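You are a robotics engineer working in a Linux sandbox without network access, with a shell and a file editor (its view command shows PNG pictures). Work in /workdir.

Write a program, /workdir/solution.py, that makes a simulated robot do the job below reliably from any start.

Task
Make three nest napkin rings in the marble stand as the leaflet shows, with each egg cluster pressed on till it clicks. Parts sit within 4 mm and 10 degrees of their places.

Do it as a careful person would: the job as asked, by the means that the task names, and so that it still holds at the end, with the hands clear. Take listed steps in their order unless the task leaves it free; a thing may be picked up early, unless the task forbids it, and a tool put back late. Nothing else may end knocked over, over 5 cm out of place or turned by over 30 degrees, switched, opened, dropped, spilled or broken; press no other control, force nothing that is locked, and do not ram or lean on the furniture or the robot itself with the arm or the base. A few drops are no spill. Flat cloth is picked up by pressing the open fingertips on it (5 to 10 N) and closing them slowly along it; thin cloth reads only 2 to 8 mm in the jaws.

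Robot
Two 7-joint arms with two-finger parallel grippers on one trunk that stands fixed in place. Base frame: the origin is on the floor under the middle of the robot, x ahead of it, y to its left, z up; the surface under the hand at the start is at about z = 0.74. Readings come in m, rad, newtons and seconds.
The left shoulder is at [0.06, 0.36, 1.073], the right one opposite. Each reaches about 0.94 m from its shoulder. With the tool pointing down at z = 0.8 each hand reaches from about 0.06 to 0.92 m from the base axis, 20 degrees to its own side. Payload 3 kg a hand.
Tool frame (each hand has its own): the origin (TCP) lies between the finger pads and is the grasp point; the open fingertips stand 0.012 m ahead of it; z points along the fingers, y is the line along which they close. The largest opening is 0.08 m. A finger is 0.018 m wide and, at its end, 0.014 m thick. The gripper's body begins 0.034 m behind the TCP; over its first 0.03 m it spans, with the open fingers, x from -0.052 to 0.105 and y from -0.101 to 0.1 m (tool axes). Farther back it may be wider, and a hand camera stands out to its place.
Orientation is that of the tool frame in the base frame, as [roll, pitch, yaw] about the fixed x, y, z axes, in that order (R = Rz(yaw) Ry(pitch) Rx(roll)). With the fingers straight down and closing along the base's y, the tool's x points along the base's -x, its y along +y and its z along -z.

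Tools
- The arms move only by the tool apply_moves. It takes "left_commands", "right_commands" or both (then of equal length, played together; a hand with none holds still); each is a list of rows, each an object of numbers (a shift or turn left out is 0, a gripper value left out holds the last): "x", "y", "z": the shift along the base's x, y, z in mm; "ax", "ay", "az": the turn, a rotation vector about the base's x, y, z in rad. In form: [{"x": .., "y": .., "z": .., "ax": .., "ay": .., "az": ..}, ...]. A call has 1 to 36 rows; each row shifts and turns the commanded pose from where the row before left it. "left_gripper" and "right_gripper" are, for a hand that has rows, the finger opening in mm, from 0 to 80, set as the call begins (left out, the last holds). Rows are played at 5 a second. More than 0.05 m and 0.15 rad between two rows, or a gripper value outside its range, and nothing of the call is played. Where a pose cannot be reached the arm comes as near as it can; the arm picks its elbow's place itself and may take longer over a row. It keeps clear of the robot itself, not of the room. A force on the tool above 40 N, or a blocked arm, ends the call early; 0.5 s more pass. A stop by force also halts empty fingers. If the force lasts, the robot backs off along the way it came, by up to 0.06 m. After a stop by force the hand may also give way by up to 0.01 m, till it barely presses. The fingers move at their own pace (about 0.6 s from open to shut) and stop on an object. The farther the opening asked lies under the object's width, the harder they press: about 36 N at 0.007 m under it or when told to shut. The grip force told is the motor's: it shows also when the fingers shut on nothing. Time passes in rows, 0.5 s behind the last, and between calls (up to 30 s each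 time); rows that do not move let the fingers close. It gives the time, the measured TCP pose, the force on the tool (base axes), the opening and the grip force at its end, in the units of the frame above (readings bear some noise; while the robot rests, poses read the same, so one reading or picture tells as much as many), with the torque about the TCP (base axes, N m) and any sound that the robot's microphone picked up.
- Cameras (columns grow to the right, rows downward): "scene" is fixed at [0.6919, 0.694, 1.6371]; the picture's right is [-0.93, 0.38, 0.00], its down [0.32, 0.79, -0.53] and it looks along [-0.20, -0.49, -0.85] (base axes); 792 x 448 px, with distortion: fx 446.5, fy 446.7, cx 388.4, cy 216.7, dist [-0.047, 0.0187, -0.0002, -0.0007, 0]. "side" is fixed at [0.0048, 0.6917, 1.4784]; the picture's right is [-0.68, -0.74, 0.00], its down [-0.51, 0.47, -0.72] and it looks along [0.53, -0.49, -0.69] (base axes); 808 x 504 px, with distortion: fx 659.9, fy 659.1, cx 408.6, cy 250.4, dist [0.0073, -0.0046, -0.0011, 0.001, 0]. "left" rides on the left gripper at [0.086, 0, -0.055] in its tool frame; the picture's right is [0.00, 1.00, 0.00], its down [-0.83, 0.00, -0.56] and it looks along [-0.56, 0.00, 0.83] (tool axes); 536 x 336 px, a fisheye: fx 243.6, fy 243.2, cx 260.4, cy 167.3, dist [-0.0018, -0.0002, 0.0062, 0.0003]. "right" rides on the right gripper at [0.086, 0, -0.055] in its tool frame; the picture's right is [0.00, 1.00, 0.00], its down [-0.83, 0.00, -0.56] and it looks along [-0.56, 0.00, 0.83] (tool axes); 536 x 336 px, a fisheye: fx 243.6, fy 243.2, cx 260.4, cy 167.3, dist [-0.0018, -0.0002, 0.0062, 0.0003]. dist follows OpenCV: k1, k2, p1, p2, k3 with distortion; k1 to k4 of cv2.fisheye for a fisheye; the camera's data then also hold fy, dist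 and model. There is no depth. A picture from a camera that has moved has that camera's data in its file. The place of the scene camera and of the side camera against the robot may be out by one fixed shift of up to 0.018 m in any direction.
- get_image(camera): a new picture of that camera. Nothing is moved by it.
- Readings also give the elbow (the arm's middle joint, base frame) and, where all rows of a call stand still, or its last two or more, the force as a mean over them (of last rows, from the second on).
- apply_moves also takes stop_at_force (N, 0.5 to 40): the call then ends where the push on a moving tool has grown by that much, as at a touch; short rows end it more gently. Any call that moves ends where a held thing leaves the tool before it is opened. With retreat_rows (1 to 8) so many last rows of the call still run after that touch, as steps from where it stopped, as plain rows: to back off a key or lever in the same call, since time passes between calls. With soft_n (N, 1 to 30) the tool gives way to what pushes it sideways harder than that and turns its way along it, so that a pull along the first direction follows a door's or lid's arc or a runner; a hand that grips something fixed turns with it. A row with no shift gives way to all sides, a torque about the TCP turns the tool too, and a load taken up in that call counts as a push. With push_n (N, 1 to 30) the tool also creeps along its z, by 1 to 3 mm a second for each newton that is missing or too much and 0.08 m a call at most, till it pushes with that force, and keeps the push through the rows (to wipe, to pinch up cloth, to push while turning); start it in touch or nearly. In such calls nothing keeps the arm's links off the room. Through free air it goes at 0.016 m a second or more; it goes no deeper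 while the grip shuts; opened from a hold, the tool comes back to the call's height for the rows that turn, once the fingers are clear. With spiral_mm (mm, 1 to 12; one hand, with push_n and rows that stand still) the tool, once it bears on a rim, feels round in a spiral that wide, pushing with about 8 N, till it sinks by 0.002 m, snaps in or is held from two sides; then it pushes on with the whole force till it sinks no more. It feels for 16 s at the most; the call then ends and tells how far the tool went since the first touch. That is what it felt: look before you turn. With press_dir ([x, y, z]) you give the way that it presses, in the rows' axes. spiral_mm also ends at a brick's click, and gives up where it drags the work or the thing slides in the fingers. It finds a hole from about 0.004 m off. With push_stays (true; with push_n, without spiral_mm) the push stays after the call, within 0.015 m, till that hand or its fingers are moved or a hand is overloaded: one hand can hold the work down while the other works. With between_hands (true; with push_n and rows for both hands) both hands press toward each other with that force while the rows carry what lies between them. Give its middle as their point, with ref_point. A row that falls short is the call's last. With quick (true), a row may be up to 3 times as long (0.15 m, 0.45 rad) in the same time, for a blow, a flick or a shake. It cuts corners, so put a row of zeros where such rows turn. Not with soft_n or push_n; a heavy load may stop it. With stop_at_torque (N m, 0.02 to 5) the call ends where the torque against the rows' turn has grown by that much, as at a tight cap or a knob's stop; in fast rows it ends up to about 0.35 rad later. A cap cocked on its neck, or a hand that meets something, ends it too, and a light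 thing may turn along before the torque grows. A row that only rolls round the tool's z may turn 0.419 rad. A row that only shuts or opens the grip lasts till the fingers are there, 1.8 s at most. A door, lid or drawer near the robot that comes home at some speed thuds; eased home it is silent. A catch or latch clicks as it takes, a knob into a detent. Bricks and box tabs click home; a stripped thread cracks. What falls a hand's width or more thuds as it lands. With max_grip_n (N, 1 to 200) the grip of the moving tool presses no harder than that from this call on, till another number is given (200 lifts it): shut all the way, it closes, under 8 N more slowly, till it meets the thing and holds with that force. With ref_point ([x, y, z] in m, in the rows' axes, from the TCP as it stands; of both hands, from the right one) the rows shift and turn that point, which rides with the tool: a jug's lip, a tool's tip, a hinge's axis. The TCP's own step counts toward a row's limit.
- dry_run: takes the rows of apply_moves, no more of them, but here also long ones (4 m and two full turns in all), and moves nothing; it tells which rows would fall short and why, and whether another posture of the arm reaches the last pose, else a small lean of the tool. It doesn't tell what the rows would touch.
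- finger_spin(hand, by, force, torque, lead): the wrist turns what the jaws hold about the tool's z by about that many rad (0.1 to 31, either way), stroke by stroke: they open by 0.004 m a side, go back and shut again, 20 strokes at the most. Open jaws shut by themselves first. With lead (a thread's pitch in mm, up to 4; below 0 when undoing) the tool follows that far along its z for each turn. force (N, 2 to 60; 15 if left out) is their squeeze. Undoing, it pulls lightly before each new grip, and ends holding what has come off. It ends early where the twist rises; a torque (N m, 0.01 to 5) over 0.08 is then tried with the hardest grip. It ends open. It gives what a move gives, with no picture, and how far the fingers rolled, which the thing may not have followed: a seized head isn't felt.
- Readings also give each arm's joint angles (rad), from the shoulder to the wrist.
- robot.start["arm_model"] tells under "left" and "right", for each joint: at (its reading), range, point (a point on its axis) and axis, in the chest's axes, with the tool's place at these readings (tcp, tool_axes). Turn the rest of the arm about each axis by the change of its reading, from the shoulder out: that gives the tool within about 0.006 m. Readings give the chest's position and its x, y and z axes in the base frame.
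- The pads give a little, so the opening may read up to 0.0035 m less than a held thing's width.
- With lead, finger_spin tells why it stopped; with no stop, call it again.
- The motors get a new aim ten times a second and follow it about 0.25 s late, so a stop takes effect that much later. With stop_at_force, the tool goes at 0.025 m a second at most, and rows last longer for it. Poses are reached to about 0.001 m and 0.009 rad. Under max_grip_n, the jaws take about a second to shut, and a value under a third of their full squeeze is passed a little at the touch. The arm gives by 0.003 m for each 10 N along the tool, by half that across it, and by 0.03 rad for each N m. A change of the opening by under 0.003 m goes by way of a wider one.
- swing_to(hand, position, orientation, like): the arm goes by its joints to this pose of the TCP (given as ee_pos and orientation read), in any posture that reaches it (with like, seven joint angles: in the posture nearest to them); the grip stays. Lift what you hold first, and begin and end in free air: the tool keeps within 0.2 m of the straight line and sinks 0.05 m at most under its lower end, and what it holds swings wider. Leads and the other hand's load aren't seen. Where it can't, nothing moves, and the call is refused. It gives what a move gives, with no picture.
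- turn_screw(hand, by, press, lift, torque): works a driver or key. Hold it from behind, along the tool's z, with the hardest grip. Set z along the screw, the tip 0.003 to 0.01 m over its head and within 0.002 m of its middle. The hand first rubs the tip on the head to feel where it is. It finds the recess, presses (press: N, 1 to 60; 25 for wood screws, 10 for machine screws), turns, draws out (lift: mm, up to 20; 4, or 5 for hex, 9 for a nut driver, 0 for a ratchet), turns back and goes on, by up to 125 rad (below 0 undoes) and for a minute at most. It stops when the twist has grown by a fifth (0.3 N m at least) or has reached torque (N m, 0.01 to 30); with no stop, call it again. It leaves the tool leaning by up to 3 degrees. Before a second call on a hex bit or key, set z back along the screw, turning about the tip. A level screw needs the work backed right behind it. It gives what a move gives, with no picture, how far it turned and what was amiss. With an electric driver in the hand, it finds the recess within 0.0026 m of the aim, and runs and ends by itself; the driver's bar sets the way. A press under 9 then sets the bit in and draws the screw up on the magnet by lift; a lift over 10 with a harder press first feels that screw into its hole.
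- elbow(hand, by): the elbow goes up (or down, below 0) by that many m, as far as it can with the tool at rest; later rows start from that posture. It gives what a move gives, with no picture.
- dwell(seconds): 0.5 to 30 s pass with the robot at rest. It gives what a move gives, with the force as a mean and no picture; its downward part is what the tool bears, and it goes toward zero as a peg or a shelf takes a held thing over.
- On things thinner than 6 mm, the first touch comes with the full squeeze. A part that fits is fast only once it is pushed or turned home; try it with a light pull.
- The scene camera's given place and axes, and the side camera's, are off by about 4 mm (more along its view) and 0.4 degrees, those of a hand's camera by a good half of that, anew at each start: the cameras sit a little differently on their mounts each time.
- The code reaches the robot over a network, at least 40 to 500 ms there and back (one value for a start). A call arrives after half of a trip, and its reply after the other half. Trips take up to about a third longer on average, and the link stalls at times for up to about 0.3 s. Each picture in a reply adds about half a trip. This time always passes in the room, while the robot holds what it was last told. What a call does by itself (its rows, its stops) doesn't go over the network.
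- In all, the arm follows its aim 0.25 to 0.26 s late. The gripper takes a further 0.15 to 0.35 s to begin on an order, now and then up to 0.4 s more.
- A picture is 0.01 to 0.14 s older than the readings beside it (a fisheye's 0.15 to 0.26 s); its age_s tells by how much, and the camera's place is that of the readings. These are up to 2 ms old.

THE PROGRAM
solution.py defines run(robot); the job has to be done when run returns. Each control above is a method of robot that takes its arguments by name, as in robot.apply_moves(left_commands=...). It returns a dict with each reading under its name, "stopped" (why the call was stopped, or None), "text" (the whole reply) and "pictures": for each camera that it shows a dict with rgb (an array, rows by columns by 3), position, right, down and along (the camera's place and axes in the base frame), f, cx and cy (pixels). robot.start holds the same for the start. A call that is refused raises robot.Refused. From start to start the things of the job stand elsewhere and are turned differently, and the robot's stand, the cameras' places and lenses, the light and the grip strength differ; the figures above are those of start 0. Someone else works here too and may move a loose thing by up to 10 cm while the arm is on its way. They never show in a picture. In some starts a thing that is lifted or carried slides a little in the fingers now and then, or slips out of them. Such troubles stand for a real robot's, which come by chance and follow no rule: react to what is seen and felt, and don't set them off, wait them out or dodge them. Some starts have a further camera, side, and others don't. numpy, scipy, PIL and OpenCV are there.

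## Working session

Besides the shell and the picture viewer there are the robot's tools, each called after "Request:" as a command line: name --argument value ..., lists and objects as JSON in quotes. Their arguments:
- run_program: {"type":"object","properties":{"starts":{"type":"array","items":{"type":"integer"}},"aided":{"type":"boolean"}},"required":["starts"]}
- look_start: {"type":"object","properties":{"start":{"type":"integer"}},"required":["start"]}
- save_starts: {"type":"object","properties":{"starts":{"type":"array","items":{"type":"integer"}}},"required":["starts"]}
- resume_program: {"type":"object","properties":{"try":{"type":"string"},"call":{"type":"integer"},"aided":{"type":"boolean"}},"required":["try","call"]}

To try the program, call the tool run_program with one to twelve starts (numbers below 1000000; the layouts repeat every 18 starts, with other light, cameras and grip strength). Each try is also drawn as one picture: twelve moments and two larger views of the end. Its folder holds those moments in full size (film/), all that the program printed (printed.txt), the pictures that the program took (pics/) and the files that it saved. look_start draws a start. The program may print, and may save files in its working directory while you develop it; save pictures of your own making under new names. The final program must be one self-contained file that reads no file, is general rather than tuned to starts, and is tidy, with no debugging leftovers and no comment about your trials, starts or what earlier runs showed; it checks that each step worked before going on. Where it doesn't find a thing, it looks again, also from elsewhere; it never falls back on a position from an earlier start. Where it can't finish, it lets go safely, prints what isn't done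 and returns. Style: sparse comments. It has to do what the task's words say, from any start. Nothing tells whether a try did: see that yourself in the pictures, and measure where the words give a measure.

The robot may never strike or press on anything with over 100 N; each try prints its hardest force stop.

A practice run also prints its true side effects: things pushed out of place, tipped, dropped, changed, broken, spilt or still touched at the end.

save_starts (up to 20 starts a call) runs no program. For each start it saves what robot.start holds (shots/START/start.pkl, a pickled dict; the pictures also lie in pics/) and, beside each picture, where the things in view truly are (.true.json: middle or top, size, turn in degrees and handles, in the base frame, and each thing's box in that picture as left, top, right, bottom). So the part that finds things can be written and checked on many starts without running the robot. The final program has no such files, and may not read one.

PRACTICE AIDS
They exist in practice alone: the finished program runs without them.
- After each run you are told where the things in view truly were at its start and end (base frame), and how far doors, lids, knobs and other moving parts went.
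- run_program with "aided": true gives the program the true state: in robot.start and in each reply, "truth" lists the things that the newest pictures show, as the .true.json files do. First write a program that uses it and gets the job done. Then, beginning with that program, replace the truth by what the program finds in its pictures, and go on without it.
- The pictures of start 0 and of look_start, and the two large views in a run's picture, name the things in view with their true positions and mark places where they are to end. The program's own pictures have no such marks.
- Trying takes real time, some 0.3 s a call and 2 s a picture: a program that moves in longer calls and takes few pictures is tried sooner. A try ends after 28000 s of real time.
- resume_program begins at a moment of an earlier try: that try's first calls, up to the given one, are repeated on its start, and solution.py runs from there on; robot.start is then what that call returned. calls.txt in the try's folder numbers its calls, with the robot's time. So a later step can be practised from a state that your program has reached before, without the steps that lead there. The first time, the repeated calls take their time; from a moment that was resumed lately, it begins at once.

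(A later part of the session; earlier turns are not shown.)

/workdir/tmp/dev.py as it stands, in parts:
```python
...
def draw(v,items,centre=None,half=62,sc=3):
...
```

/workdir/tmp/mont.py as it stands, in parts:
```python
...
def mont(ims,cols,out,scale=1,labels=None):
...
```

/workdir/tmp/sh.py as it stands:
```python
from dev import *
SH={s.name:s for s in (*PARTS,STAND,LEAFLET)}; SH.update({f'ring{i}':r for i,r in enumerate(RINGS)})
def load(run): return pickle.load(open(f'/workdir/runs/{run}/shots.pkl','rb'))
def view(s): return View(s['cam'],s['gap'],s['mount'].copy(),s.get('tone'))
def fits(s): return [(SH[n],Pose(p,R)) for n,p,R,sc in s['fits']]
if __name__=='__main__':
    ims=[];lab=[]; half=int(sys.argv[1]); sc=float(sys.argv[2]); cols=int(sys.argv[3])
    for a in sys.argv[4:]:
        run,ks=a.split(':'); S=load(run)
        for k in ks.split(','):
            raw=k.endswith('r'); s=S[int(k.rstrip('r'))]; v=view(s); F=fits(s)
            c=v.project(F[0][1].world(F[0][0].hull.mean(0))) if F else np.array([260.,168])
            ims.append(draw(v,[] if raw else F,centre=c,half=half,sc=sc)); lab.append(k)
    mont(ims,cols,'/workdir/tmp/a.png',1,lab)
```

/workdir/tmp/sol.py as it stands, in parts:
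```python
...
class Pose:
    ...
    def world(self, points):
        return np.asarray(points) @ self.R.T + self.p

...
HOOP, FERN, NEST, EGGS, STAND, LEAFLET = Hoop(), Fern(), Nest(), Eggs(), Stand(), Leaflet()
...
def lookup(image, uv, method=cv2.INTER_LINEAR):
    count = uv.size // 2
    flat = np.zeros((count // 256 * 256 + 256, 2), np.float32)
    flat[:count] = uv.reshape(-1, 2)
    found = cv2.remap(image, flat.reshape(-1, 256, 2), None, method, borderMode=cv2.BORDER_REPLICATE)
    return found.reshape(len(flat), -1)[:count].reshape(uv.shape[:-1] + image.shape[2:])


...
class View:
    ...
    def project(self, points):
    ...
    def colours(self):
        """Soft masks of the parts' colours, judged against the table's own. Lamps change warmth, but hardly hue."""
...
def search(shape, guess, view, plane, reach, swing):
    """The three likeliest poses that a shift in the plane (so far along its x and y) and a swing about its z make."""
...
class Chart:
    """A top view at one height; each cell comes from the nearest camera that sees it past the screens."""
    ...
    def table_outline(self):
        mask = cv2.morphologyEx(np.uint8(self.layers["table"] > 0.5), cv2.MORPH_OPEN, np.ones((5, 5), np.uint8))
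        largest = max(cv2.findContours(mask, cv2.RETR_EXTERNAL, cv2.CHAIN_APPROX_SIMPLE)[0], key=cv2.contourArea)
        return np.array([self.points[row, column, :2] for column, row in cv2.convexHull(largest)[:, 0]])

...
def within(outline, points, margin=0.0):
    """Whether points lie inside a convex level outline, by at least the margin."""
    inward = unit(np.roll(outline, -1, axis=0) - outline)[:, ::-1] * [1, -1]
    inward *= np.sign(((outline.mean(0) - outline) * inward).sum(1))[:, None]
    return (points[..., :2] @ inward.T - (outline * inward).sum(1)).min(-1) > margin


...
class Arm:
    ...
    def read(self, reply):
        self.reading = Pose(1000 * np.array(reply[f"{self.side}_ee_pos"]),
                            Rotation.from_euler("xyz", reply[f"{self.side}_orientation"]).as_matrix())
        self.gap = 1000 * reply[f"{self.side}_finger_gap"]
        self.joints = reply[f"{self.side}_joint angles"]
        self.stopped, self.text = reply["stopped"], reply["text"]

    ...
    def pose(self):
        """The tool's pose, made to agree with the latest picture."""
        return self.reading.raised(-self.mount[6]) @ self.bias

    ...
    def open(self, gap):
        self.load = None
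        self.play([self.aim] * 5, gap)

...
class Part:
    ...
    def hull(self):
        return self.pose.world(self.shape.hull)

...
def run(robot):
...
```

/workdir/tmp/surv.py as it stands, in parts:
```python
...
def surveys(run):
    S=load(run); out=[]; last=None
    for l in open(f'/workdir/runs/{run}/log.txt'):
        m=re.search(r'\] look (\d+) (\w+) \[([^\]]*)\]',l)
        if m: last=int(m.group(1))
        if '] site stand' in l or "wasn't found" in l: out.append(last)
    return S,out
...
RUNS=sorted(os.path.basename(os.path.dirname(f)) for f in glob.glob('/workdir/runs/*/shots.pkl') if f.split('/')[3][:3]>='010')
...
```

```bash
cd /workdir; awk -F'[][ ]' '$2>=40 && $2<=135' runs/027_start70/log.txt | grep -v "^\[[0-9]* [0-9]*s\]     [lr] " | cut -c1-200 | head -70; echo; awk -F'[][ ]' '$2>=270 && $2<=300' runs/027_start70/log.txt | cut -c1-260
```

```text
[41 90s] look 11 left [712.7 372.  138.7] yaw -23.4 tilt 0.2 bias [-0.2  0.2 -0.6] [ 0.1 -0.1  0.1]
[41 90s] fit hoop [712.4 370.7   0. ] yaw -22.8 tilt 0.0 off [-0.1  0.5 -0. ] rot [ 0.  -0.  -0.4] score 0.61 e 0.70 c 0.61 n 136
[44 94s] look 12 left [711.9 370.3  94.3] yaw -22.9 tilt 0.4 bias [-0.4  0.4 -0.3] [ 0. -0. -0.]
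[44 94s] fit hoop [712.5 371.    0. ] yaw -22.8 tilt 0.0 off [0.  0.3 0. ] rot [-0.  0. -0.] score 0.70 e 0.70 c 0.83 n 132
[44 94s] APPROACH True hoop [712.5 371.    0. ] yaw -22.8 tilt 0.0 left  [712.5 371.   44. ] yaw -22.8 tilt 0.0
[48 106s] GRIP hoop [712.5 371.    0. ] yaw -22.8 tilt 0.0 left width 22 cost 0.0 rest [0. 0. 0.] yaw 0.0 tilt 0.0 tool [712.5 371.   44. ] yaw -22.8 tilt 0.0
[51 115s] look 13 left [396.5 153.7  84.7] yaw 0.5 tilt 0.1 bias [-0.3  0.  -0.3] [ 0.1 -0.1 -0.1]
[51 115s] fit hoop [396.3 153.9  40.6] yaw 0.8 tilt 0.0 off [-0.2  0.1 -0.1] rot [ 0.   0.  -0.3] score 0.70 e 0.70 c 1.00 n 91
[51 115s] fit ring0 [397.7 129.7   0. ] yaw 0.5 tilt 0.0 off [-0.5 -0.6 -0. ] rot [ 0.   0.  -0.1] score 0.90 e 0.90 c 1.00 n 78
[55 125s] LOWER hoop True [-0.2 -0.3  0.2]
[58 129s] look 14 left [396.8 130.4 100.7] yaw 0.2 tilt 0.1 bias [-0.4  0.4 -0.2] [ 0.1 -0.1 -0.1]
[58 129s] fit hoop [397.4 129.5  11. ] yaw 0.4 tilt 0.0 off [ 0.2 -0.2  0. ] rot [0.  0.  0.1] score 0.68 e 0.68 c 1.00 n 131
[62 137s] look 15 left [583.6 398.3 139. ] yaw 40.7 tilt 0.2 bias [-0.3 -0.1 -0.4] [ 0.1 -0.  -0. ]
[62 137s] fit hoop [585.5 397.2   0. ] yaw 41.1 tilt 0.0 off [-0.3 -1.7 -0. ] rot [-0.   0.  -0.2] score 0.37 e 0.65 c 0.40 n 137
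[65 141s] look 16 left [584.4 397.   94.4] yaw 41.2 tilt 0.2 bias [-0.2  0.3 -0.4] [ 0.1  0.  -0.1]
[65 141s] fit hoop [585.7 397.7   0. ] yaw 41.4 tilt 0.0 off [-0.5  0.3  0. ] rot [-0.   0.  -0.4] score 0.29 e 0.74 c 0.27 n 132
[65 141s] SETBACK the hoop is no longer where it was
[69 153s] look 17 right [ 645.4 -136.2  218.4] yaw 16.9 tilt 0.2 bias [-0.6 -1.4  0.3] [ 0.   0.  -0.1]
[71 157s] look 18 right [ 385.6 -135.8  220.1] yaw 17.1 tilt 16.9 bias [-0.8 -1.1  0.5] [ 0.1  0.  -0. ]
[74 167s] look 19 left [387.4 163.4 219.4] yaw 17.3 tilt 17.1 bias [-0.1  0.4 -0.3] [ 0.1  0.  -0.1]
[77 171s] look 20 left [605.2 164.6 220.6] yaw 17.2 tilt 0.0 bias [-0.4  0.2 -0.2] [ 0.1 -0.1 -0. ]
[79 176s] look 21 left [612.7 468.2 220.9] yaw 17.2 tilt 0.0 bias [-0.1  0.1 -0.3] [ 0.  -0.1 -0. ]
[81 180s] look 22 left [384.2 462.8 219.9] yaw 16.9 tilt 17.0 bias [-0.3  0.2  0. ] [ 0.1  0.  -0. ]
[83 185s] site stand [498.1 130.    0. ] yaw 0.5 tilt 0.0 leaflet [815.  152.9   0. ] yaw -3.0 tilt 0.0 
[86 198s] look 23 left [584.7 397.1 134.8] yaw 64.8 tilt 0.0 bias [-0.4  0.3 -0.2] [ 0.1  0.  -0. ]
[88 202s] look 24 left [587.1 397.5 133.3] yaw 20.4 tilt 20.0 bias [-0.   0.4  0. ] [ 0. -0. -0.]
[91 209s] look 25 left [586.7 397.5 149.9] yaw -20.2 tilt 11.9 bias [-0.5  0.1 -0.3] [-0.  0. -0.]
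[93 213s] look 26 left [587.6 396.7 134.7] yaw -65.0 tilt 0.2 bias [-0.5 -0.1 -0.1] [-0.   0.  -0.1]
[95 217s] look 27 left [586.7 397.8 135.2] yaw -120.0 tilt 0.0 bias [-0.6  0.  -0.1] [-0.   0.  -0.1]
[95 217s] TUMBLED hoop [586.3 397.8   0. ] 
[102 248s] look 28 left [647.6 107.6 134.8] yaw 64.9 tilt 0.2 bias [-0.5  0.5 -0.1] [ 0.1 -0.  -0. ]
[104 252s] look 29 left [647.7 107.1 135.7] yaw 20.0 tilt 19.7 bias [-0.3  0.2 -0. ] [ 0. -0. -0.]
[106 256s] look 30 left [648.6 108.4 149.4] yaw -20.1 tilt 12.0 bias [-0.5  0.2 -0.2] [ 0.   0.  -0.1]
[108 260s] look 31 left [647.9 107.1 135.8] yaw -65.2 tilt 0.0 bias [-0.3  0.2 -0.4] [-0.  -0.1 -0.1]
[111 266s] look 32 left [647.6 107.  133.8] yaw -119.8 tilt 0.2 bias [-0.5  0.2 -0.3] [-0.1 -0.  -0.1]
[111 266s] TUMBLED hoop [648. 108.  10.] 
[118 296s] look 33 left [398.6 129.4 134.7] yaw 64.9 tilt 0.2 bias [-0.2 -0.1 -0.2] [ 0.1  0.  -0.1]
[120 300s] look 34 left [399.  128.  134.9] yaw 19.7 tilt 20.0 bias [-0.   0.  -0.3] [ 0.1  0.  -0. ]
[122 304s] look 35 left [397.6 128.4 149.7] yaw -20.1 tilt 11.9 bias [-0.3  0.2 -0.4] [-0.  -0.1 -0.1]
[128 319s] look 36 left [396.3 129.1 135. ] yaw -65.1 tilt 0.2 bias [-0.1  0.1 -0.3] [-0.  -0.  -0.1]
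[131 325s] look 37 left [397.6 128.9 133.6] yaw -120.1 tilt 0.0 bias [-0.2  0.1  0.2] [-0.  -0.  -0.1]
[131 325s] TUMBLED hoop [398.1 129.1   0. ] 

[270 689s] look 71 left [435.7 572.  135.1] yaw -64.8 tilt 0.0 bias [-0.3 -0.  -0.2] [-0.1 -0.  -0.1]
[271 694s]     l 14 [ 0.5 -0.2  0.1] {'left_gripper': 80.0} -> [435.4 571.3 876.5] gap 79.8 F [0.2, 0.5, -0.6] q3 -0.04 elb 0.4053  
[272 694s] look 72 left [435.2 571.1 135. ] yaw -120.1 tilt 0.2 bias [-0.3 -0.1 -0.1] [-0.1  0.  -0.1]
[272 694s] TUMBLED fern [436.2 570.7   0. ] 
[273 715s]     l 3 [0. 0. 5.] {} -> [436.2 570.1 881.7] gap 79.8 F [-0.6, -0.4, 0.9] q3 -0.038 elb 0.4025  
[274 719s]     l 15 [30.6 15.1 -0.1] {'left_gripper': 80.0} -> [465.8 585.8 882.5] gap 79.8 F [0.7, -0.3, 0.6] q3 -0.084 elb 0.4125  
[275 723s]     l 15 [30.6 15.  -0.3] {'left_gripper': 80.0} -> [496.  601.4 881.6] gap 79.8 F [-0.6, -0.6, 0.6] q3 -0.175 elb 0.4163  
[276 727s]     l 15 [30.7 14.6 -0. ] {'left_gripper': 80.0} -> [527.  615.6 881.9] gap 79.8 F [0.7, 0.0, 0.0] q3 -0.297 elb 0.4148  
[277 729s]     l 4 [ 0.1 -0.3 -5.1] {'left_gripper': 80.0} -> [527.2 615.6 876.8] gap 79.8 F [0.4, -0.2, 0.1] q3 -0.293 elb 0.416  
[278 729s] look 73 left [527.2 616.1 135.2] yaw 64.9 tilt 0.0 bias [-0.4  0.3  0. ] [ 0.   0.1 -0. ]
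[279 733s]     l 13 [ 0.3 -0.4  0.1] {'left_gripper': 80.0} -> [526.8 614.6 875. ] gap 79.8 F [-0.2, 0.0, 0.2] q3 -0.188 elb 0.4363  
[280 733s] look 74 left [526.9 614.8 133.3] yaw 19.9 tilt 19.9 bias [-0.2  0.1 -0. ] [ 0. -0. -0.]
[281 737s]     l 14 [ 0.   0.4 15.5] {'left_gripper': 80.0} -> [527.6 615.1 891.6] gap 79.8 F [0.3, 0.0, 0.7] q3 0.033 elb 0.4308  
[282 737s] look 75 left [528.1 615.1 150.3] yaw -19.9 tilt 12.2 bias [-0.5  0.2 -0.2] [ 0.   0.  -0.1]
[283 742s]     l 13 [ -0.4   0.2 -15.4] {'left_gripper': 80.0} -> [525.8 615.9 876.4] gap 79.8 F [-0.2, 0.6, -0.7] q3 0.028 elb 0.4377  
[284 742s] look 76 left [526.2 615.7 134.9] yaw -65.0 tilt 0.0 bias [-0.4  0.2 -0.1] [-0.  -0.  -0.1]
[285 746s]     l 14 [0.5 0.1 0.2] {'left_gripper': 80.0} -> [526.2 615.6 876.5] gap 79.8 F [-0.2, 0.1, 0.5] q3 0.161 elb 0.4473  
[286 746s] look 77 left [526.2 615.1 135. ] yaw -120.2 tilt 0.2 bias [-0.4  0.2 -0.2] [-0.1  0.  -0.1]
[286 746s] TUMBLED egg cluster [527.6 615.5   0. ] 
[287 757s]     l 3 [ 0.  0. 12.] {} -> [526.5 615.9 887.8] gap 79.8 F [-0.8, 0.9, -0.1] q3 0.164 elb 0.4452  
[288 761s]     l 15 [-56.   43.2   0.2] {'left_gripper': 80.0} -> [470.3 659.  889. ] gap 79.8 F [-0.3, -0.4, -0.3] q3 -0.003 elb 0.4394  
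[289 765s]     l 15 [-56.4  43.   -0.1] {'left_gripper': 80.0} -> [415.6 699.6 888.4] gap 79.8 F [2.8, -6.1, -1.2] q3 -0.168 elb 0.4427  
[290 766s]     l 15 [-56.4  43.3   0. ] {'left_gripper': 80.0} -> [411.5 700.2 888.1] gap 79.8 F [-0.1, -1.0, 0.5] q3 -0.192 elb 0.439 stopped in row 6 (left hand): the force on the tool passed its limit at 40 N (the readings are from after the stop); the comm
[290 766s] SETBACK the left arm was stopped: stopped in row 6 (left hand): the force on the tool passed its limit at 40 N (the readings are from after the stop); the commanded pose is now the measured one
[291 768s]     l 4 [ 0.   0.  37.4] {} -> [412.1 699.9 924.4] gap 79.8 F [-0.3, -5.4, -2.5] q3 -0.197 elb 0.4285  ['stops so far: 1, the hardest at 40 N']
[292 772s]     l 15 [ -32.  -230.4  256.3] {} -> [ 379.7  471.1 1182. ] gap 79.8 F [0.4, 0.3, 0.0] q3 0.038 elb 0.3036  ['stops so far: 1, the hardest at 40 N']
[294 779s]     r 21 [ 299.7  299.3 -221. ] {'right_gripper': 80.0} -> [ 678.4 -168.7  961. ] gap 80.3 F [-0.2, 0.1, -0.1] q3 -0.017 elb -0.2981  ['stops so far: 1, the hardest at 40 N']
[295 779s] look 78 right [ 679.4 -169.7  220.6] yaw -0.0 tilt 0.3 bias [-1.  -1.   0.4] [-0.  -0.  -0.1]
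[296 783s]     r 13 [-259.5    0.1    0.2] {'right_gripper': 80.0} -> [ 417.6 -168.   961.5] gap 80.3 F [-0.6, 0.3, 0.3] q3 0.08 elb -0.3517  ['stops so far: 1, the hardest at 40 N']
[297 783s] look 79 right [ 418.8 -168.7  221. ] yaw -0.0 tilt 0.3 bias [-1.2 -0.7  0.5] [ 0.  -0.  -0.1]
[298 788s]     r 16 [ -39.9 -300.6  219.8] {} -> [ 379.7 -469.2 1182.5] gap 80.3 F [0.5, 0.2, 0.8] q3 -0.321 elb -0.4048  ['stops so far: 1, the hardest at 40 N']
[299 792s]     l 18 [  39.9 -340.3 -220.1] {'left_gripper': 80.0} -> [418.8 128.7 962.5] gap 79.8 F [-0.3, 0.2, -0.9] q3 0.728 elb 0.3014  ['stops so far: 1, the hardest at 40 N']
[300 792s] look 80 left [419.1 128.9 221.1] yaw 0.2 tilt 0.6 bias [-0.3  0.2 -0.2] [ 0.1 -0.1 -0.1]
```

```bash
cd /workdir/tmp && python sh.py 0 1.0 3 027_start70:15,16,21r,22r,23r,67r && grep -A14 "site stand" ../runs/027_start70/log.txt | grep -v "^\[[0-9]* [0-9]*s\]     [lr] " | cut -c1-150 | head -75
```

```text
[21 43s] site stand [497.1 130.9   0. ] yaw 0.3 tilt 0.0 leaflet [814.5 145.1   0. ] yaw -2.9 tilt 0.0 
      nest [377.1 -53.9   0. ] yaw 0.0 tilt 0.0 True 
      nest [707.2 -36.5   0. ] yaw 0.0 tilt 0.0 True 
      fern [523.4 617.6   0. ] yaw 19.3 tilt 0.0 True 
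      nest [689.6 216.6   0. ] yaw 0.0 tilt 0.0 True 
      egg cluster [ 656.5 -171.9    0. ] yaw -2.7 tilt 0.0 True 
      hoop [584.1 398.2   0. ] yaw 40.9 tilt 0.0 True 
      fern [689.9 441.6   0. ] yaw 76.3 tilt 0.0 True 
      fern [546.5 281.7   0. ] yaw 61.2 tilt 0.0 True 
      hoop [712.1 370.3   0. ] yaw -23.2 tilt 0.0 True 
      egg cluster [632.9 -62.6   0. ] yaw -106.7 tilt 0.0 True 
      egg cluster [497.8  22.7   0. ] yaw 36.6 tilt 0.0 True 
      hoop [725.3 598.5   0. ] yaw 97.7 tilt 0.0 True
--
[83 185s] site stand [498.1 130.    0. ] yaw 0.5 tilt 0.0 leaflet [815.  152.9   0. ] yaw -3.0 tilt 0.0 
      nest [707.1 -35.8   0. ] yaw 0.0 tilt 0.0 True 
      fern [544.6 282.9   0. ] yaw 61.3 tilt 0.0 True 
      nest [694.  206.9   0. ] yaw 0.0 tilt 0.0 True 
      nest [376.  -53.7   0. ] yaw 0.0 tilt 0.0 True 
      egg cluster [ 657.  -170.9    0. ] yaw -4.6 tilt 0.0 True 
      fern [690.  440.7   0. ] yaw 76.4 tilt 0.0 True 
      hoop [586.3 397.8   0. ] yaw 40.9 tilt 0.0 False 
      fern [526.8 613.4   0. ] yaw 19.1 tilt 0.0 True 
      egg cluster [634.2 -59.9   0. ] yaw -106.3 tilt 0.0 True 
      egg cluster [497.5  23.7   0. ] yaw 36.1 tilt 0.0 True 
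      hoop [723.5 593.5   0. ] yaw -84.4 tilt 0.0 True 
      fern [518.6 298.8   0. ] yaw 60.1 tilt 0.0 False 
      hoop [244.6 -79.7   0. ] yaw -39.5 tilt 0.0 False
--
[261 663s] site stand [497.4 130.5   0. ] yaw 0.5 tilt 0.0 leaflet [814.2 145.9   0. ] yaw -3.0 tilt 0.0 
      nest [689.2 214.6   0. ] yaw 0.0 tilt 0.0 True 
      nest [374.9 -55.    0. ] yaw 0.0 tilt 0.0 True 
      fern [544.7 283.8   0. ] yaw 60.9 tilt 0.0 True 
      fern [436.2 570.7   0. ] yaw 18.3 tilt 0.0 False 
      nest [705.6 -37.    0. ] yaw 0.0 tilt 0.0 True 
      egg cluster [ 655.  -172.4    0. ] yaw -3.3 tilt 0.0 True 
      egg cluster [637.3 -62.1   0. ] yaw -100.4 tilt 0.0 True
[264 677s] look 68 left [437.2 569.6 134.2] yaw 64.9 tilt 0.3 bias [-0.2  0.  -0. ] [ 0.1  0.1 -0.1]
[266 681s] look 69 left [435.8 570.8 135.3] yaw 20.2 tilt 19.9 bias [0.1 0.3 0. ] [ 0.2  0.  -0.1]
[268 685s] look 70 left [435.6 569.8 150.8] yaw -19.7 tilt 11.9 bias [-0.7  0.1 -0.2] [ 0.1 -0.1 -0. ]
--
[309 812s] site stand [497.5 130.    0. ] yaw 0.5 tilt 0.0 leaflet [814.7 145.4   0. ] yaw -2.9 tilt 0.0 
      nest [376.8 -53.7   0. ] yaw 0.0 tilt 0.0 True 
      fern [436.3 570.5   0. ] yaw 18.4 tilt 0.0 True 
      nest [707.3 -36.2   0. ] yaw 0.0 tilt 0.0 True 
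      egg cluster [ 656.4 -171.7    0. ] yaw -4.0 tilt 0.0 True 
      nest [689.8 214.5   0. ] yaw 0.0 tilt 0.0 True 
      egg cluster [497.2  24.1   0. ] yaw 37.9 tilt 0.0 False 
      fern [545.3 283.5   0. ] yaw 60.7 tilt 0.0 True 
      egg cluster [634.7 -60.1   0. ] yaw -99.0 tilt 0.0 True
[312 832s] look 84 left [497.5  23.8 134.8] yaw 65.3 tilt 0.0 bias [-0.4  0.3 -0.3] [ 0.1 -0.  -0. ]
[315 838s] look 85 left [497.4  23.4 134. ] yaw 20.1 tilt 19.7 bias [ 0.1  0.1 -0. ] [ 0.1  0.  -0. ]
--
[361 947s] site stand [497.7 129.7   0. ] yaw 0.5 tilt 0.0 leaflet [815.2 152.7   0. ] yaw -2.9 tilt 0.0 
      nest [707.  -35.3   0. ] yaw 0.0 tilt 0.0 True 
      fern [549.6 222.6   0. ] yaw 132.4 tilt 0.0 False 
      nest [689.4 213.9   0. ] yaw 0.0 tilt 0.0 True 
      nest [375.9 -53.5   0. ] yaw 0.0 tilt 0.0 True 
      egg cluster [ 656.9 -170.4    0. ] yaw -2.9 tilt 0.0 True 
      egg cluster [497.7  23.2   0. ] yaw 37.1 tilt 0.0 True 
      fern [436.1 571.4   0. ] yaw 18.2 tilt 0.0 True 
      egg cluster [634.5 -60.1   0. ] yaw -106.0 tilt 0.0 True
[364 963s] look 98 left [549.9 222.8 136.5] yaw 65.2 tilt 0.0 bias [-0.5  0.3 -0.1] [ 0.1  0.  -0. ]
[367 969s] look 99 left [550.6 222.6 134.9] yaw 20.0 tilt 20.0 bias [-0.   0.1 -0.3] [ 0.  -0.1 -0.1]
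--
[453 1173s] site stand [497.5 130.4   0. ] yaw 0.6 tilt 0.0 leaflet [814.8 153.4   0. ] yaw -3.0 tilt 0.0 
      nest [470.  264.2   0. ] yaw 0.0 tilt 0.0 False 
      nest [374.8 -55.1   0. ] yaw 0.0 tilt 0.0 True 
      nest [705.7 -37.3   0. ] yaw 0.0 tilt 0.0 True 
      egg cluster [ 655.3 -172.5    0. ] yaw -5.0 tilt 0.0 True 
      egg cluster [498.  24.   0.] yaw 38.4 tilt 0.0 True 
      egg cluster [636.  -64.8   0. ] yaw -101.2 tilt 0.0 True
[456 1191s] look 120 left [470.2 265.4 134.4] yaw 65.1 tilt 0.1 bias [-0.6  0.3 -0.2] [ 0.1 -0.  -0. ]
[459 1196s] look 121 left [470.7 263.4 134.9] yaw 20.2 tilt 19.9 bias [-0.   0.2 -0.3] [ 0.1 -0.  -0.1]
[462 1202s] look 122 left [470.2 264.2 149.9] yaw -20.1 tilt 12.1 bias [-0.3 -0.1 -0.1] [ 0.1 -0.1 -0.1]
```

View /workdir/tmp/a.png

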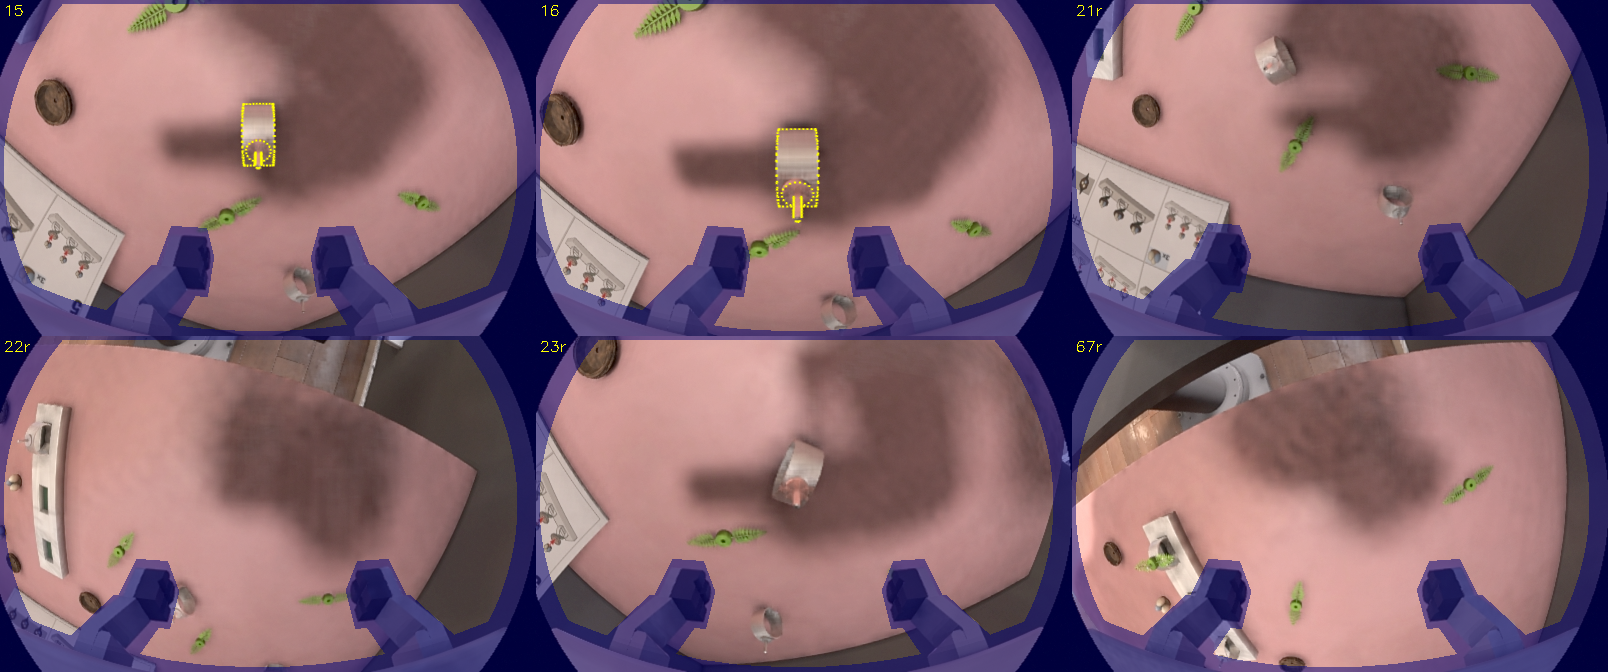

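```bash
cd /workdir/tmp && cat > t34.py <<'E'
from surv import *
from multiprocessing import Pool
def one(run):
    try: S,ks=surveys(run)
    except Exception as e: return []
    out=[]
    for k in ks[:4]:
        if k is None or k<5: continue
        V=[view(s) for s in S[k-5:k+1]]
        o=Chart(V,0).table_outline()
        xs=np.arange(200,1100,4.); ys=np.arange(-600,900,4.)
        def ymax(x): m=within(o,np.c_[np.full(len(ys),x),ys]); return int(ys[m].max()) if m.any() else -1
        def ymin(x): m=within(o,np.c_[np.full(len(ys),x),ys]); return int(ys[m].min()) if m.any() else -1
        m=within(o,np.c_[xs,np.full(len(xs),300)])
        out.append(f"{run} {k} L{int(run.split('start')[1])%18} left {[ymax(x) for x in (320,400,600,800)]} right {[ymin(x) for x in (400,700)]} x {xs[m].min():.0f}..{xs[m].max():.0f} minx {o[:,0].min():.0f}")
    return out
runs=[r for r in RUNS if r[:3] in('020','027')]
for o in Pool(2).map(one,runs): print(*o,sep='\n')
E
python t34.py
```

```text
020_start42 5 L6 left [692, 692, 692, 692] right [-504, -500] x 276..1052 minx 272
020_start43 5 L7 left [740, 740, 740, 740] right [-452, -448] x 276..1052 minx 272
020_start44 5 L8 left [644, 644, 644, 644] right [-544, -544] x 276..1052 minx 272
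020_start45 5 L9 left [768, 796, 796, 796] right [-396, -396] x 276..1052 minx 272
020_start46 5 L10 left [764, 792, 792, 792] right [-396, -396] x 276..1044 minx 272
020_start46 22 L10 left [796, 796, 796, 796] right [-400, -400] x 252..1048 minx 248
020_start46 34 L10 left [796, 796, 796, 796] right [-400, -400] x 252..1048 minx 248
020_start46 46 L10 left [768, 792, 792, 792] right [-396, -396] x 276..1048 minx 272
020_start47 5 L11 left [748, 748, 748, 748] right [-440, -440] x 276..1048 minx 272
020_start48 5 L12 left [768, 796, 796, 796] right [-392, -392] x 308..1092 minx 304
020_start49 5 L13 left [744, 744, 744, 744] right [-444, -444] x 276..1048 minx 272
020_start49 30 L13 left [744, 744, 744, 744] right [-444, -444] x 256..1048 minx 252
020_start50 5 L14 left [696, 696, 696, 696] right [-500, -500] x 276..1048 minx 272
020_start50 41 L14 left [696, 696, 696, 696] right [-504, -504] x 252..1048 minx 248
020_start51 5 L15 left [764, 848, 848, 848] right [-344, -344] x 276..1048 minx 272
020_start51 38 L15 left [848, 848, 848, 848] right [-344, -344] x 256..1052 minx 252
020_start52 5 L16 left [764, 792, 792, 792] right [-392, -392] x 276..1044 minx 272
020_start53 5 L17 left [768, 800, 800, 800] right [-396, -396] x 304..1092 minx 300
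020_start53 41 L17 left [796, 796, 796, 796] right [-396, -396] x 300..1092 minx 296
027_start56 5 L2 left [768, 796, 796, 796] right [-396, -396] x 276..1040 minx 272
027_start56 46 L2 left [792, 792, 792, 792] right [-396, -396] x 252..1048 minx 248
027_start56 59 L2 left [796, 796, 796, 796] right [-396, -396] x 252..1044 minx 248
027_start56 72 L2 left [768, 796, 796, 796] right [-396, -396] x 276..1048 minx 272
027_start60 5 L6 left [696, 696, 696, 696] right [-496, -492] x 276..1052 minx 272
027_start60 55 L6 left [696, 696, 696, 696] right [-500, -496] x 256..1048 minx 252
027_start60 69 L6 left [696, 696, 696, 696] right [-500, -496] x 256..1052 minx 252
027_start60 93 L6 left [696, 696, 696, 696] right [-500, -496] x 272..1048 minx 268
027_start64 5 L10 left [768, 800, 800, 800] right [-396, -396] x 276..1052 minx 272
027_start64 39 L10 left [796, 796, 796, 796] right [-396, -396] x 256..1048 minx 252
027_start64 74 L10 left [796, 796, 796, 796] right [-396, -396] x 256..1052 minx 252
027_start67 5 L13 left [748, 748, 748, 748] right [-452, -452] x 276..1052 minx 272
027_start67 22 L13 left [748, 748, 748, 748] right [-452, -452] x 252..1052 minx 248
027_start67 34 L13 left [752, 752, 752, 752] right [-452, -452] x 256..1052 minx 252
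027_start67 59 L13 left [748, 748, 748, 748] right [-452, -452] x 276..1052 minx 272
027_start68 5 L14 left [692, 692, 692, 692] right [-504, -504] x 276..1048 minx 272
027_start68 33 L14 left [696, 696, 696, 696] right [-508, -504] x 252..1048 minx 248
027_start68 55 L14 left [696, 696, 696, 696] right [-496, -496] x 252..1048 minx 248
027_start68 75 L14 left [696, 696, 696, 696] right [-496, -496] x 272..1048 minx 268
027_start69 5 L15 left [764, 844, 844, 844] right [-344, -344] x 276..1044 minx 272
027_start69 18 L15 left [848, 848, 848, 848] right [-344, -344] x 256..1044 minx 252
027_start69 52 L15 left [808, 844, 844, 844] right [-344, -344] x 256..1052 minx 252
027_start69 69 L15 left [760, 844, 844, 844] right [-344, -344] x 276..1048 minx 272
027_start70 5 L16 left [764, 804, 804, 804] right [-396, -396] x 276..1052 minx 272
027_start70 22 L16 left [796, 796, 796, 796] right [-396, -396] x 256..1048 minx 252
027_start70 67 L16 left [796, 796, 796, 796] right [-400, -400] x 256..1052 minx 252
027_start70 83 L16 left [756, 796, 796, 796] right [-396, -396] x 276..1048 minx 272
027_start71 5 L17 left [768, 800, 800, 800] right [-388, -388] x 300..1092 minx 296
027_start71 22 L17 left [796, 796, 796, 796] right [-388, -388] x 304..1092 minx 300
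027_start71 34 L17 left [796, 796, 796, 796] right [-392, -392] x 300..1092 minx 296
027_start71 46 L17 left [760, 796, 796, 796] right [-392, -392] x 304..1092 minx 300
```

```bash
cd /workdir; python - <<'E'
import re,glob,collections,numpy as np
D=collections.defaultdict(list)
for f in sorted(glob.glob('runs/0[12]*/log.txt')):
    if f.split('/')[1][:3]<'019': continue
    for l in open(f):
        m=re.search(r'\] fit (\w+)[^\[]*\[([^\]]*)\].* score ([-\d.]+) e ([-\d.]+) c ([-\d.]+) n (\d+)',l)
        if m:
            z=float(m.group(2).split()[2])
            D[m.group(1),'table' if abs(z)<1 else 'up'].append((float(m.group(3)),float(m.group(4)),float(m.group(5)),f.split('/')[1],l.split(']')[0]))
for k,v in sorted(D.items()):
    a=np.array([x[:3] for x in v]); print(k,len(v),'score pct',np.percentile(a[:,0],[1,5,50]).round(2),'edge',np.percentile(a[:,1],[1,5,50]).round(2),'col',np.percentile(a[:,2],[1,5,50]).round(2))
    if not k[0].startswith('ring'): print('    ',[(x[0],x[1],x[2],x[3][:3]+'_'+x[3][-2:]) for x in sorted(v)[:9]])
E
```

```text
('egg', 'table') 260 score pct [0.43 0.53 0.68] edge [0.43 0.53 0.68] col [0.76 0.9  1.  ]
     [(0.41, 0.41, 0.8, '021_58'), (0.42, 0.42, 0.76, '024_58'), (0.42, 0.42, 0.97, '020_52'), (0.44, 0.44, 1.0, '027_60'), (0.46, 0.46, 0.96, '027_70'), (0.47, 0.47, 0.85, '020_42'), (0.48, 0.48, 0.99, '021_61'), (0.49, 0.49, 0.95, '020_52'), (0.51, 0.51, 0.98, '021_54')]
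('egg', 'up') 133 score pct [0.54 0.61 0.75] edge [0.54 0.61 0.75] col [0.72 0.82 1.  ]
     [(0.5, 0.5, 1.0, '027_69'), (0.54, 0.54, 0.98, '024_67'), (0.55, 0.55, 0.99, '021_57'), (0.58, 0.58, 0.99, '024_67'), (0.59, 0.59, 1.0, '024_60'), (0.6, 0.6, 0.83, '024_58'), (0.61, 0.61, 0.95, '024_60'), (0.61, 0.61, 1.0, '024_67'), (0.63, 0.63, 0.98, '027_60')]
('fern', 'table') 320 score pct [0.   0.53 0.68] edge [0.04 0.53 0.69] col [0.   0.94 1.  ]
     [(0.0, 0.02, 0.0, '020_50'), (0.0, 0.03, 0.0, '024_66'), (0.0, 0.03, 0.0, '027_71'), (0.0, 0.04, 0.0, '024_64'), (0.0, 0.05, 0.0, '027_68'), (0.0, 0.05, 0.0, '027_70'), (0.0, 0.06, 0.0, '019_40'), (0.0, 0.06, 0.0, '020_49'), (0.01, 0.05, 0.09, '026_64')]
('fern', 'up') 263 score pct [0.44 0.49 0.6 ] edge [0.44 0.5  0.61] col [0.58 0.62 0.75]
     [(0.25, 0.25, 0.8, '024_59'), (0.41, 0.42, 0.68, '021_54'), (0.43, 0.43, 0.8, '021_60'), (0.45, 0.45, 0.79, '027_60'), (0.45, 0.46, 0.68, '021_57'), (0.46, 0.46, 0.8, '024_60'), (0.46, 0.51, 0.63, '020_43'), (0.47, 0.47, 0.92, '019_37'), (0.48, 0.48, 0.7, '020_49')]
('hoop', 'table') 328 score pct [0.43 0.48 0.62] edge [0.48 0.52 0.62] col [0.52 0.62 0.76]
     [(0.29, 0.74, 0.27, '027_70'), (0.37, 0.65, 0.4, '027_70'), (0.42, 0.51, 0.59, '024_60'), (0.43, 0.49, 0.62, '024_59'), (0.43, 0.56, 0.54, '021_59'), (0.44, 0.44, 0.7, '021_57'), (0.45, 0.5, 0.62, '020_53'), (0.45, 0.51, 0.62, '020_53'), (0.46, 0.46, 0.85, '021_61')]
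('hoop', 'up') 295 score pct [0.36 0.49 0.65] edge [0.46 0.5  0.65] col [0.59 0.7  1.  ]
     [(0.24, 0.81, 0.2, '021_56'), (0.34, 0.39, 0.6, '021_59'), (0.36, 0.36, 0.7, '024_67'), (0.36, 0.76, 0.33, '024_59'), (0.38, 0.38, 1.0, '021_57'), (0.46, 0.46, 1.0, '027_69'), (0.47, 0.47, 1.0, '020_51'), (0.47, 0.47, 1.0, '020_53'), (0.47, 0.47, 1.0, '024_56')]
('nest', 'table') 278 score pct [0.38 0.5  0.59] edge [0.43 0.51 0.59] col [0.58 0.74 0.97]
     [(0.0, 0.03, 0.08, '021_56'), (0.32, 0.43, 0.52, '024_60'), (0.35, 0.35, 0.7, '021_60'), (0.39, 0.55, 0.49, '024_60'), (0.42, 0.42, 0.84, '020_43'), (0.44, 0.44, 0.78, '020_43'), (0.44, 0.52, 0.6, '024_60'), (0.45, 0.49, 0.64, '027_60'), (0.46, 0.46, 0.75, '021_60')]
('nest', 'up') 251 score pct [0.04 0.38 0.55] edge [0.41 0.46 0.56] col [0.05 0.54 0.85]
     [(0.01, 0.54, 0.01, '021_57'), (0.01, 0.59, 0.01, '021_57'), (0.02, 0.54, 0.02, '021_57'), (0.05, 0.42, 0.07, '021_57'), (0.1, 0.42, 0.17, '027_67'), (0.15, 0.6, 0.17, '024_56'), (0.26, 0.48, 0.38, '021_57'), (0.3, 0.5, 0.42, '019_40'), (0.31, 0.49, 0.44, '027_68')]
('ring0', 'table') 132 score pct [0.83 0.84 0.89] edge [0.83 0.84 0.89] col [1. 1. 1.]
('ring1', 'table') 128 score pct [0.45 0.47 0.59] edge [0.45 0.47 0.59] col [0.89 0.94 1.  ]
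('ring2', 'table') 214 score pct [0.23 0.39 0.62] edge [0.46 0.51 0.64] col [0.4  0.48 0.69]
('ring3', 'table') 172 score pct [0.39 0.44 0.54] edge [0.41 0.44 0.54] col [0.55 0.68 0.89]
('ring4', 'table') 35 score pct [0.63 0.64 0.67] edge [0.63 0.64 0.67] col [0.99 0.99 1.  ]
```

```bash
cd /workdir/tmp && cat > t35.py <<'E'
from sh import *
ims=[]
for run,k in (('027_start70',15),('027_start70',16),('027_start70',12)):
    S=load(run); s=S[k]; v=view(s); shape,pose=fits(s)[0]
    uv=v.project(pose.world(HOOP.patches[0][1])); t=lookup(v.tones,uv)-v.table_tone
    print(k,'tone',v.table_tone,s['tone']); print(t[:,0]); print(t[:,1]); print(lookup(v.colours['pale'],uv).mean(),lookup(v.colours['table'],uv).mean())
    ims.append(draw(v,[],centre=uv.mean(0),half=50,sc=4))
import re
for run,pat in (('021_start56','0.24 e 0.81'),('024_start59','0.36 e 0.76'),('021_start57','0.01 e 0.54'),('024_start56','0.15 e 0.60')):
    L=open(f'/workdir/runs/{run}/log.txt').read().split('\n'); i=[j for j,l in enumerate(L) if 'score '+pat in l][0]
    k=int([re.search(r'look (\d+)',l).group(1) for l in L[:i] if '] look' in l][-1]); s=load(run)[k]; v=view(s); shape,pose=fits(s)[0]
    print(run,k,s['load'],L[i][:60]); ims.append(draw(v,[],centre=v.project(pose.world(shape.hull.mean(0))),half=67,sc=3))
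mont([cv2.resize(i,(400,400)) for i in ims],4,'/workdir/tmp/a.png',1,[str(i) for i in range(len(ims))])
E
python t35.py
```

```text
15 tone [ 0.39 -0.02  4.69] [ 0.36 -0.01  4.96]
[-0.01 -0.02 -0.05 -0.09 -0.07 -0.1  -0.05 -0.05 -0.28 -0.21 -0.07 -0.03 -0.03 -0.06 -0.13 -0.05 -0.12 -0.12 -0.08 -0.12 -0.08 -0.09 -0.26 -0.19 -0.07 -0.03 -0.01 -0.05]
[-0.07 -0.07 -0.06 -0.07 -0.05 -0.07 -0.06 -0.06 -0.06 -0.08 -0.04 -0.03 -0.02 -0.03 -0.05 -0.05 -0.05 -0.08 -0.08 -0.08 -0.04 -0.06 -0.06 -0.08 -0.04 -0.04 -0.03 -0.03]
0.40110192 0.52592003
16 tone [ 0.39 -0.02  4.67] [ 0.36 -0.01  4.96]
[-0.21  0.08 -0.02 -0.06 -0.05 -0.06 -0.06  0.07 -0.24 -0.22 -0.1  -0.04 -0.02 -0.04 -0.22 -0.03  0.01  0.04 -0.03 -0.05  0.   -0.07 -0.25 -0.22 -0.07 -0.04 -0.01 -0.04]
[-0.05 -0.1  -0.06 -0.05 -0.06 -0.06 -0.06 -0.08 -0.05 -0.09 -0.05 -0.06 -0.04 -0.06 -0.04 -0.07 -0.06 -0.07 -0.05 -0.05 -0.04 -0.07 -0.04 -0.09 -0.06 -0.05 -0.05 -0.05]
0.27492055 0.6781754
12 tone [ 0.46 -0.12  4.59] [ 0.36 -0.01  4.96]
[-0.26 -0.28 -0.32 -0.31 -0.14 -0.23 -0.32 -0.28 -0.29 -0.3  -0.17 -0.08 -0.05 -0.09 -0.29 -0.31 -0.32 -0.3  -0.17 -0.25 -0.31 -0.28 -0.3  -0.3  -0.16 -0.07 -0.04 -0.06]
[ 0.04  0.01  0.03  0.01  0.    0.01  0.02 -0.    0.05  0.09  0.09  0.04  0.    0.04  0.04  0.03  0.02  0.03  0.02  0.03  0.03  0.01  0.05  0.09  0.09  0.04  0.    0.04]
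0.8296027 0.21532679
021_start56 33 hoop [240 328s] fit hoop [438.   43.6  46.9] yaw -37.6 tilt 91.4 
024_start59 32 hoop [190 256s] fit hoop [461.9  29.9  45.1] yaw -33.6 tilt 90.9 
021_start57 56 None [242 555s] fit nest [582.3 158.3  67.2] yaw 33.4 tilt 0.0 of
024_start56 121 nest [607 1189s] fit nest [449.2  30.8  63.5] yaw 15.7 tilt 98.2 
```

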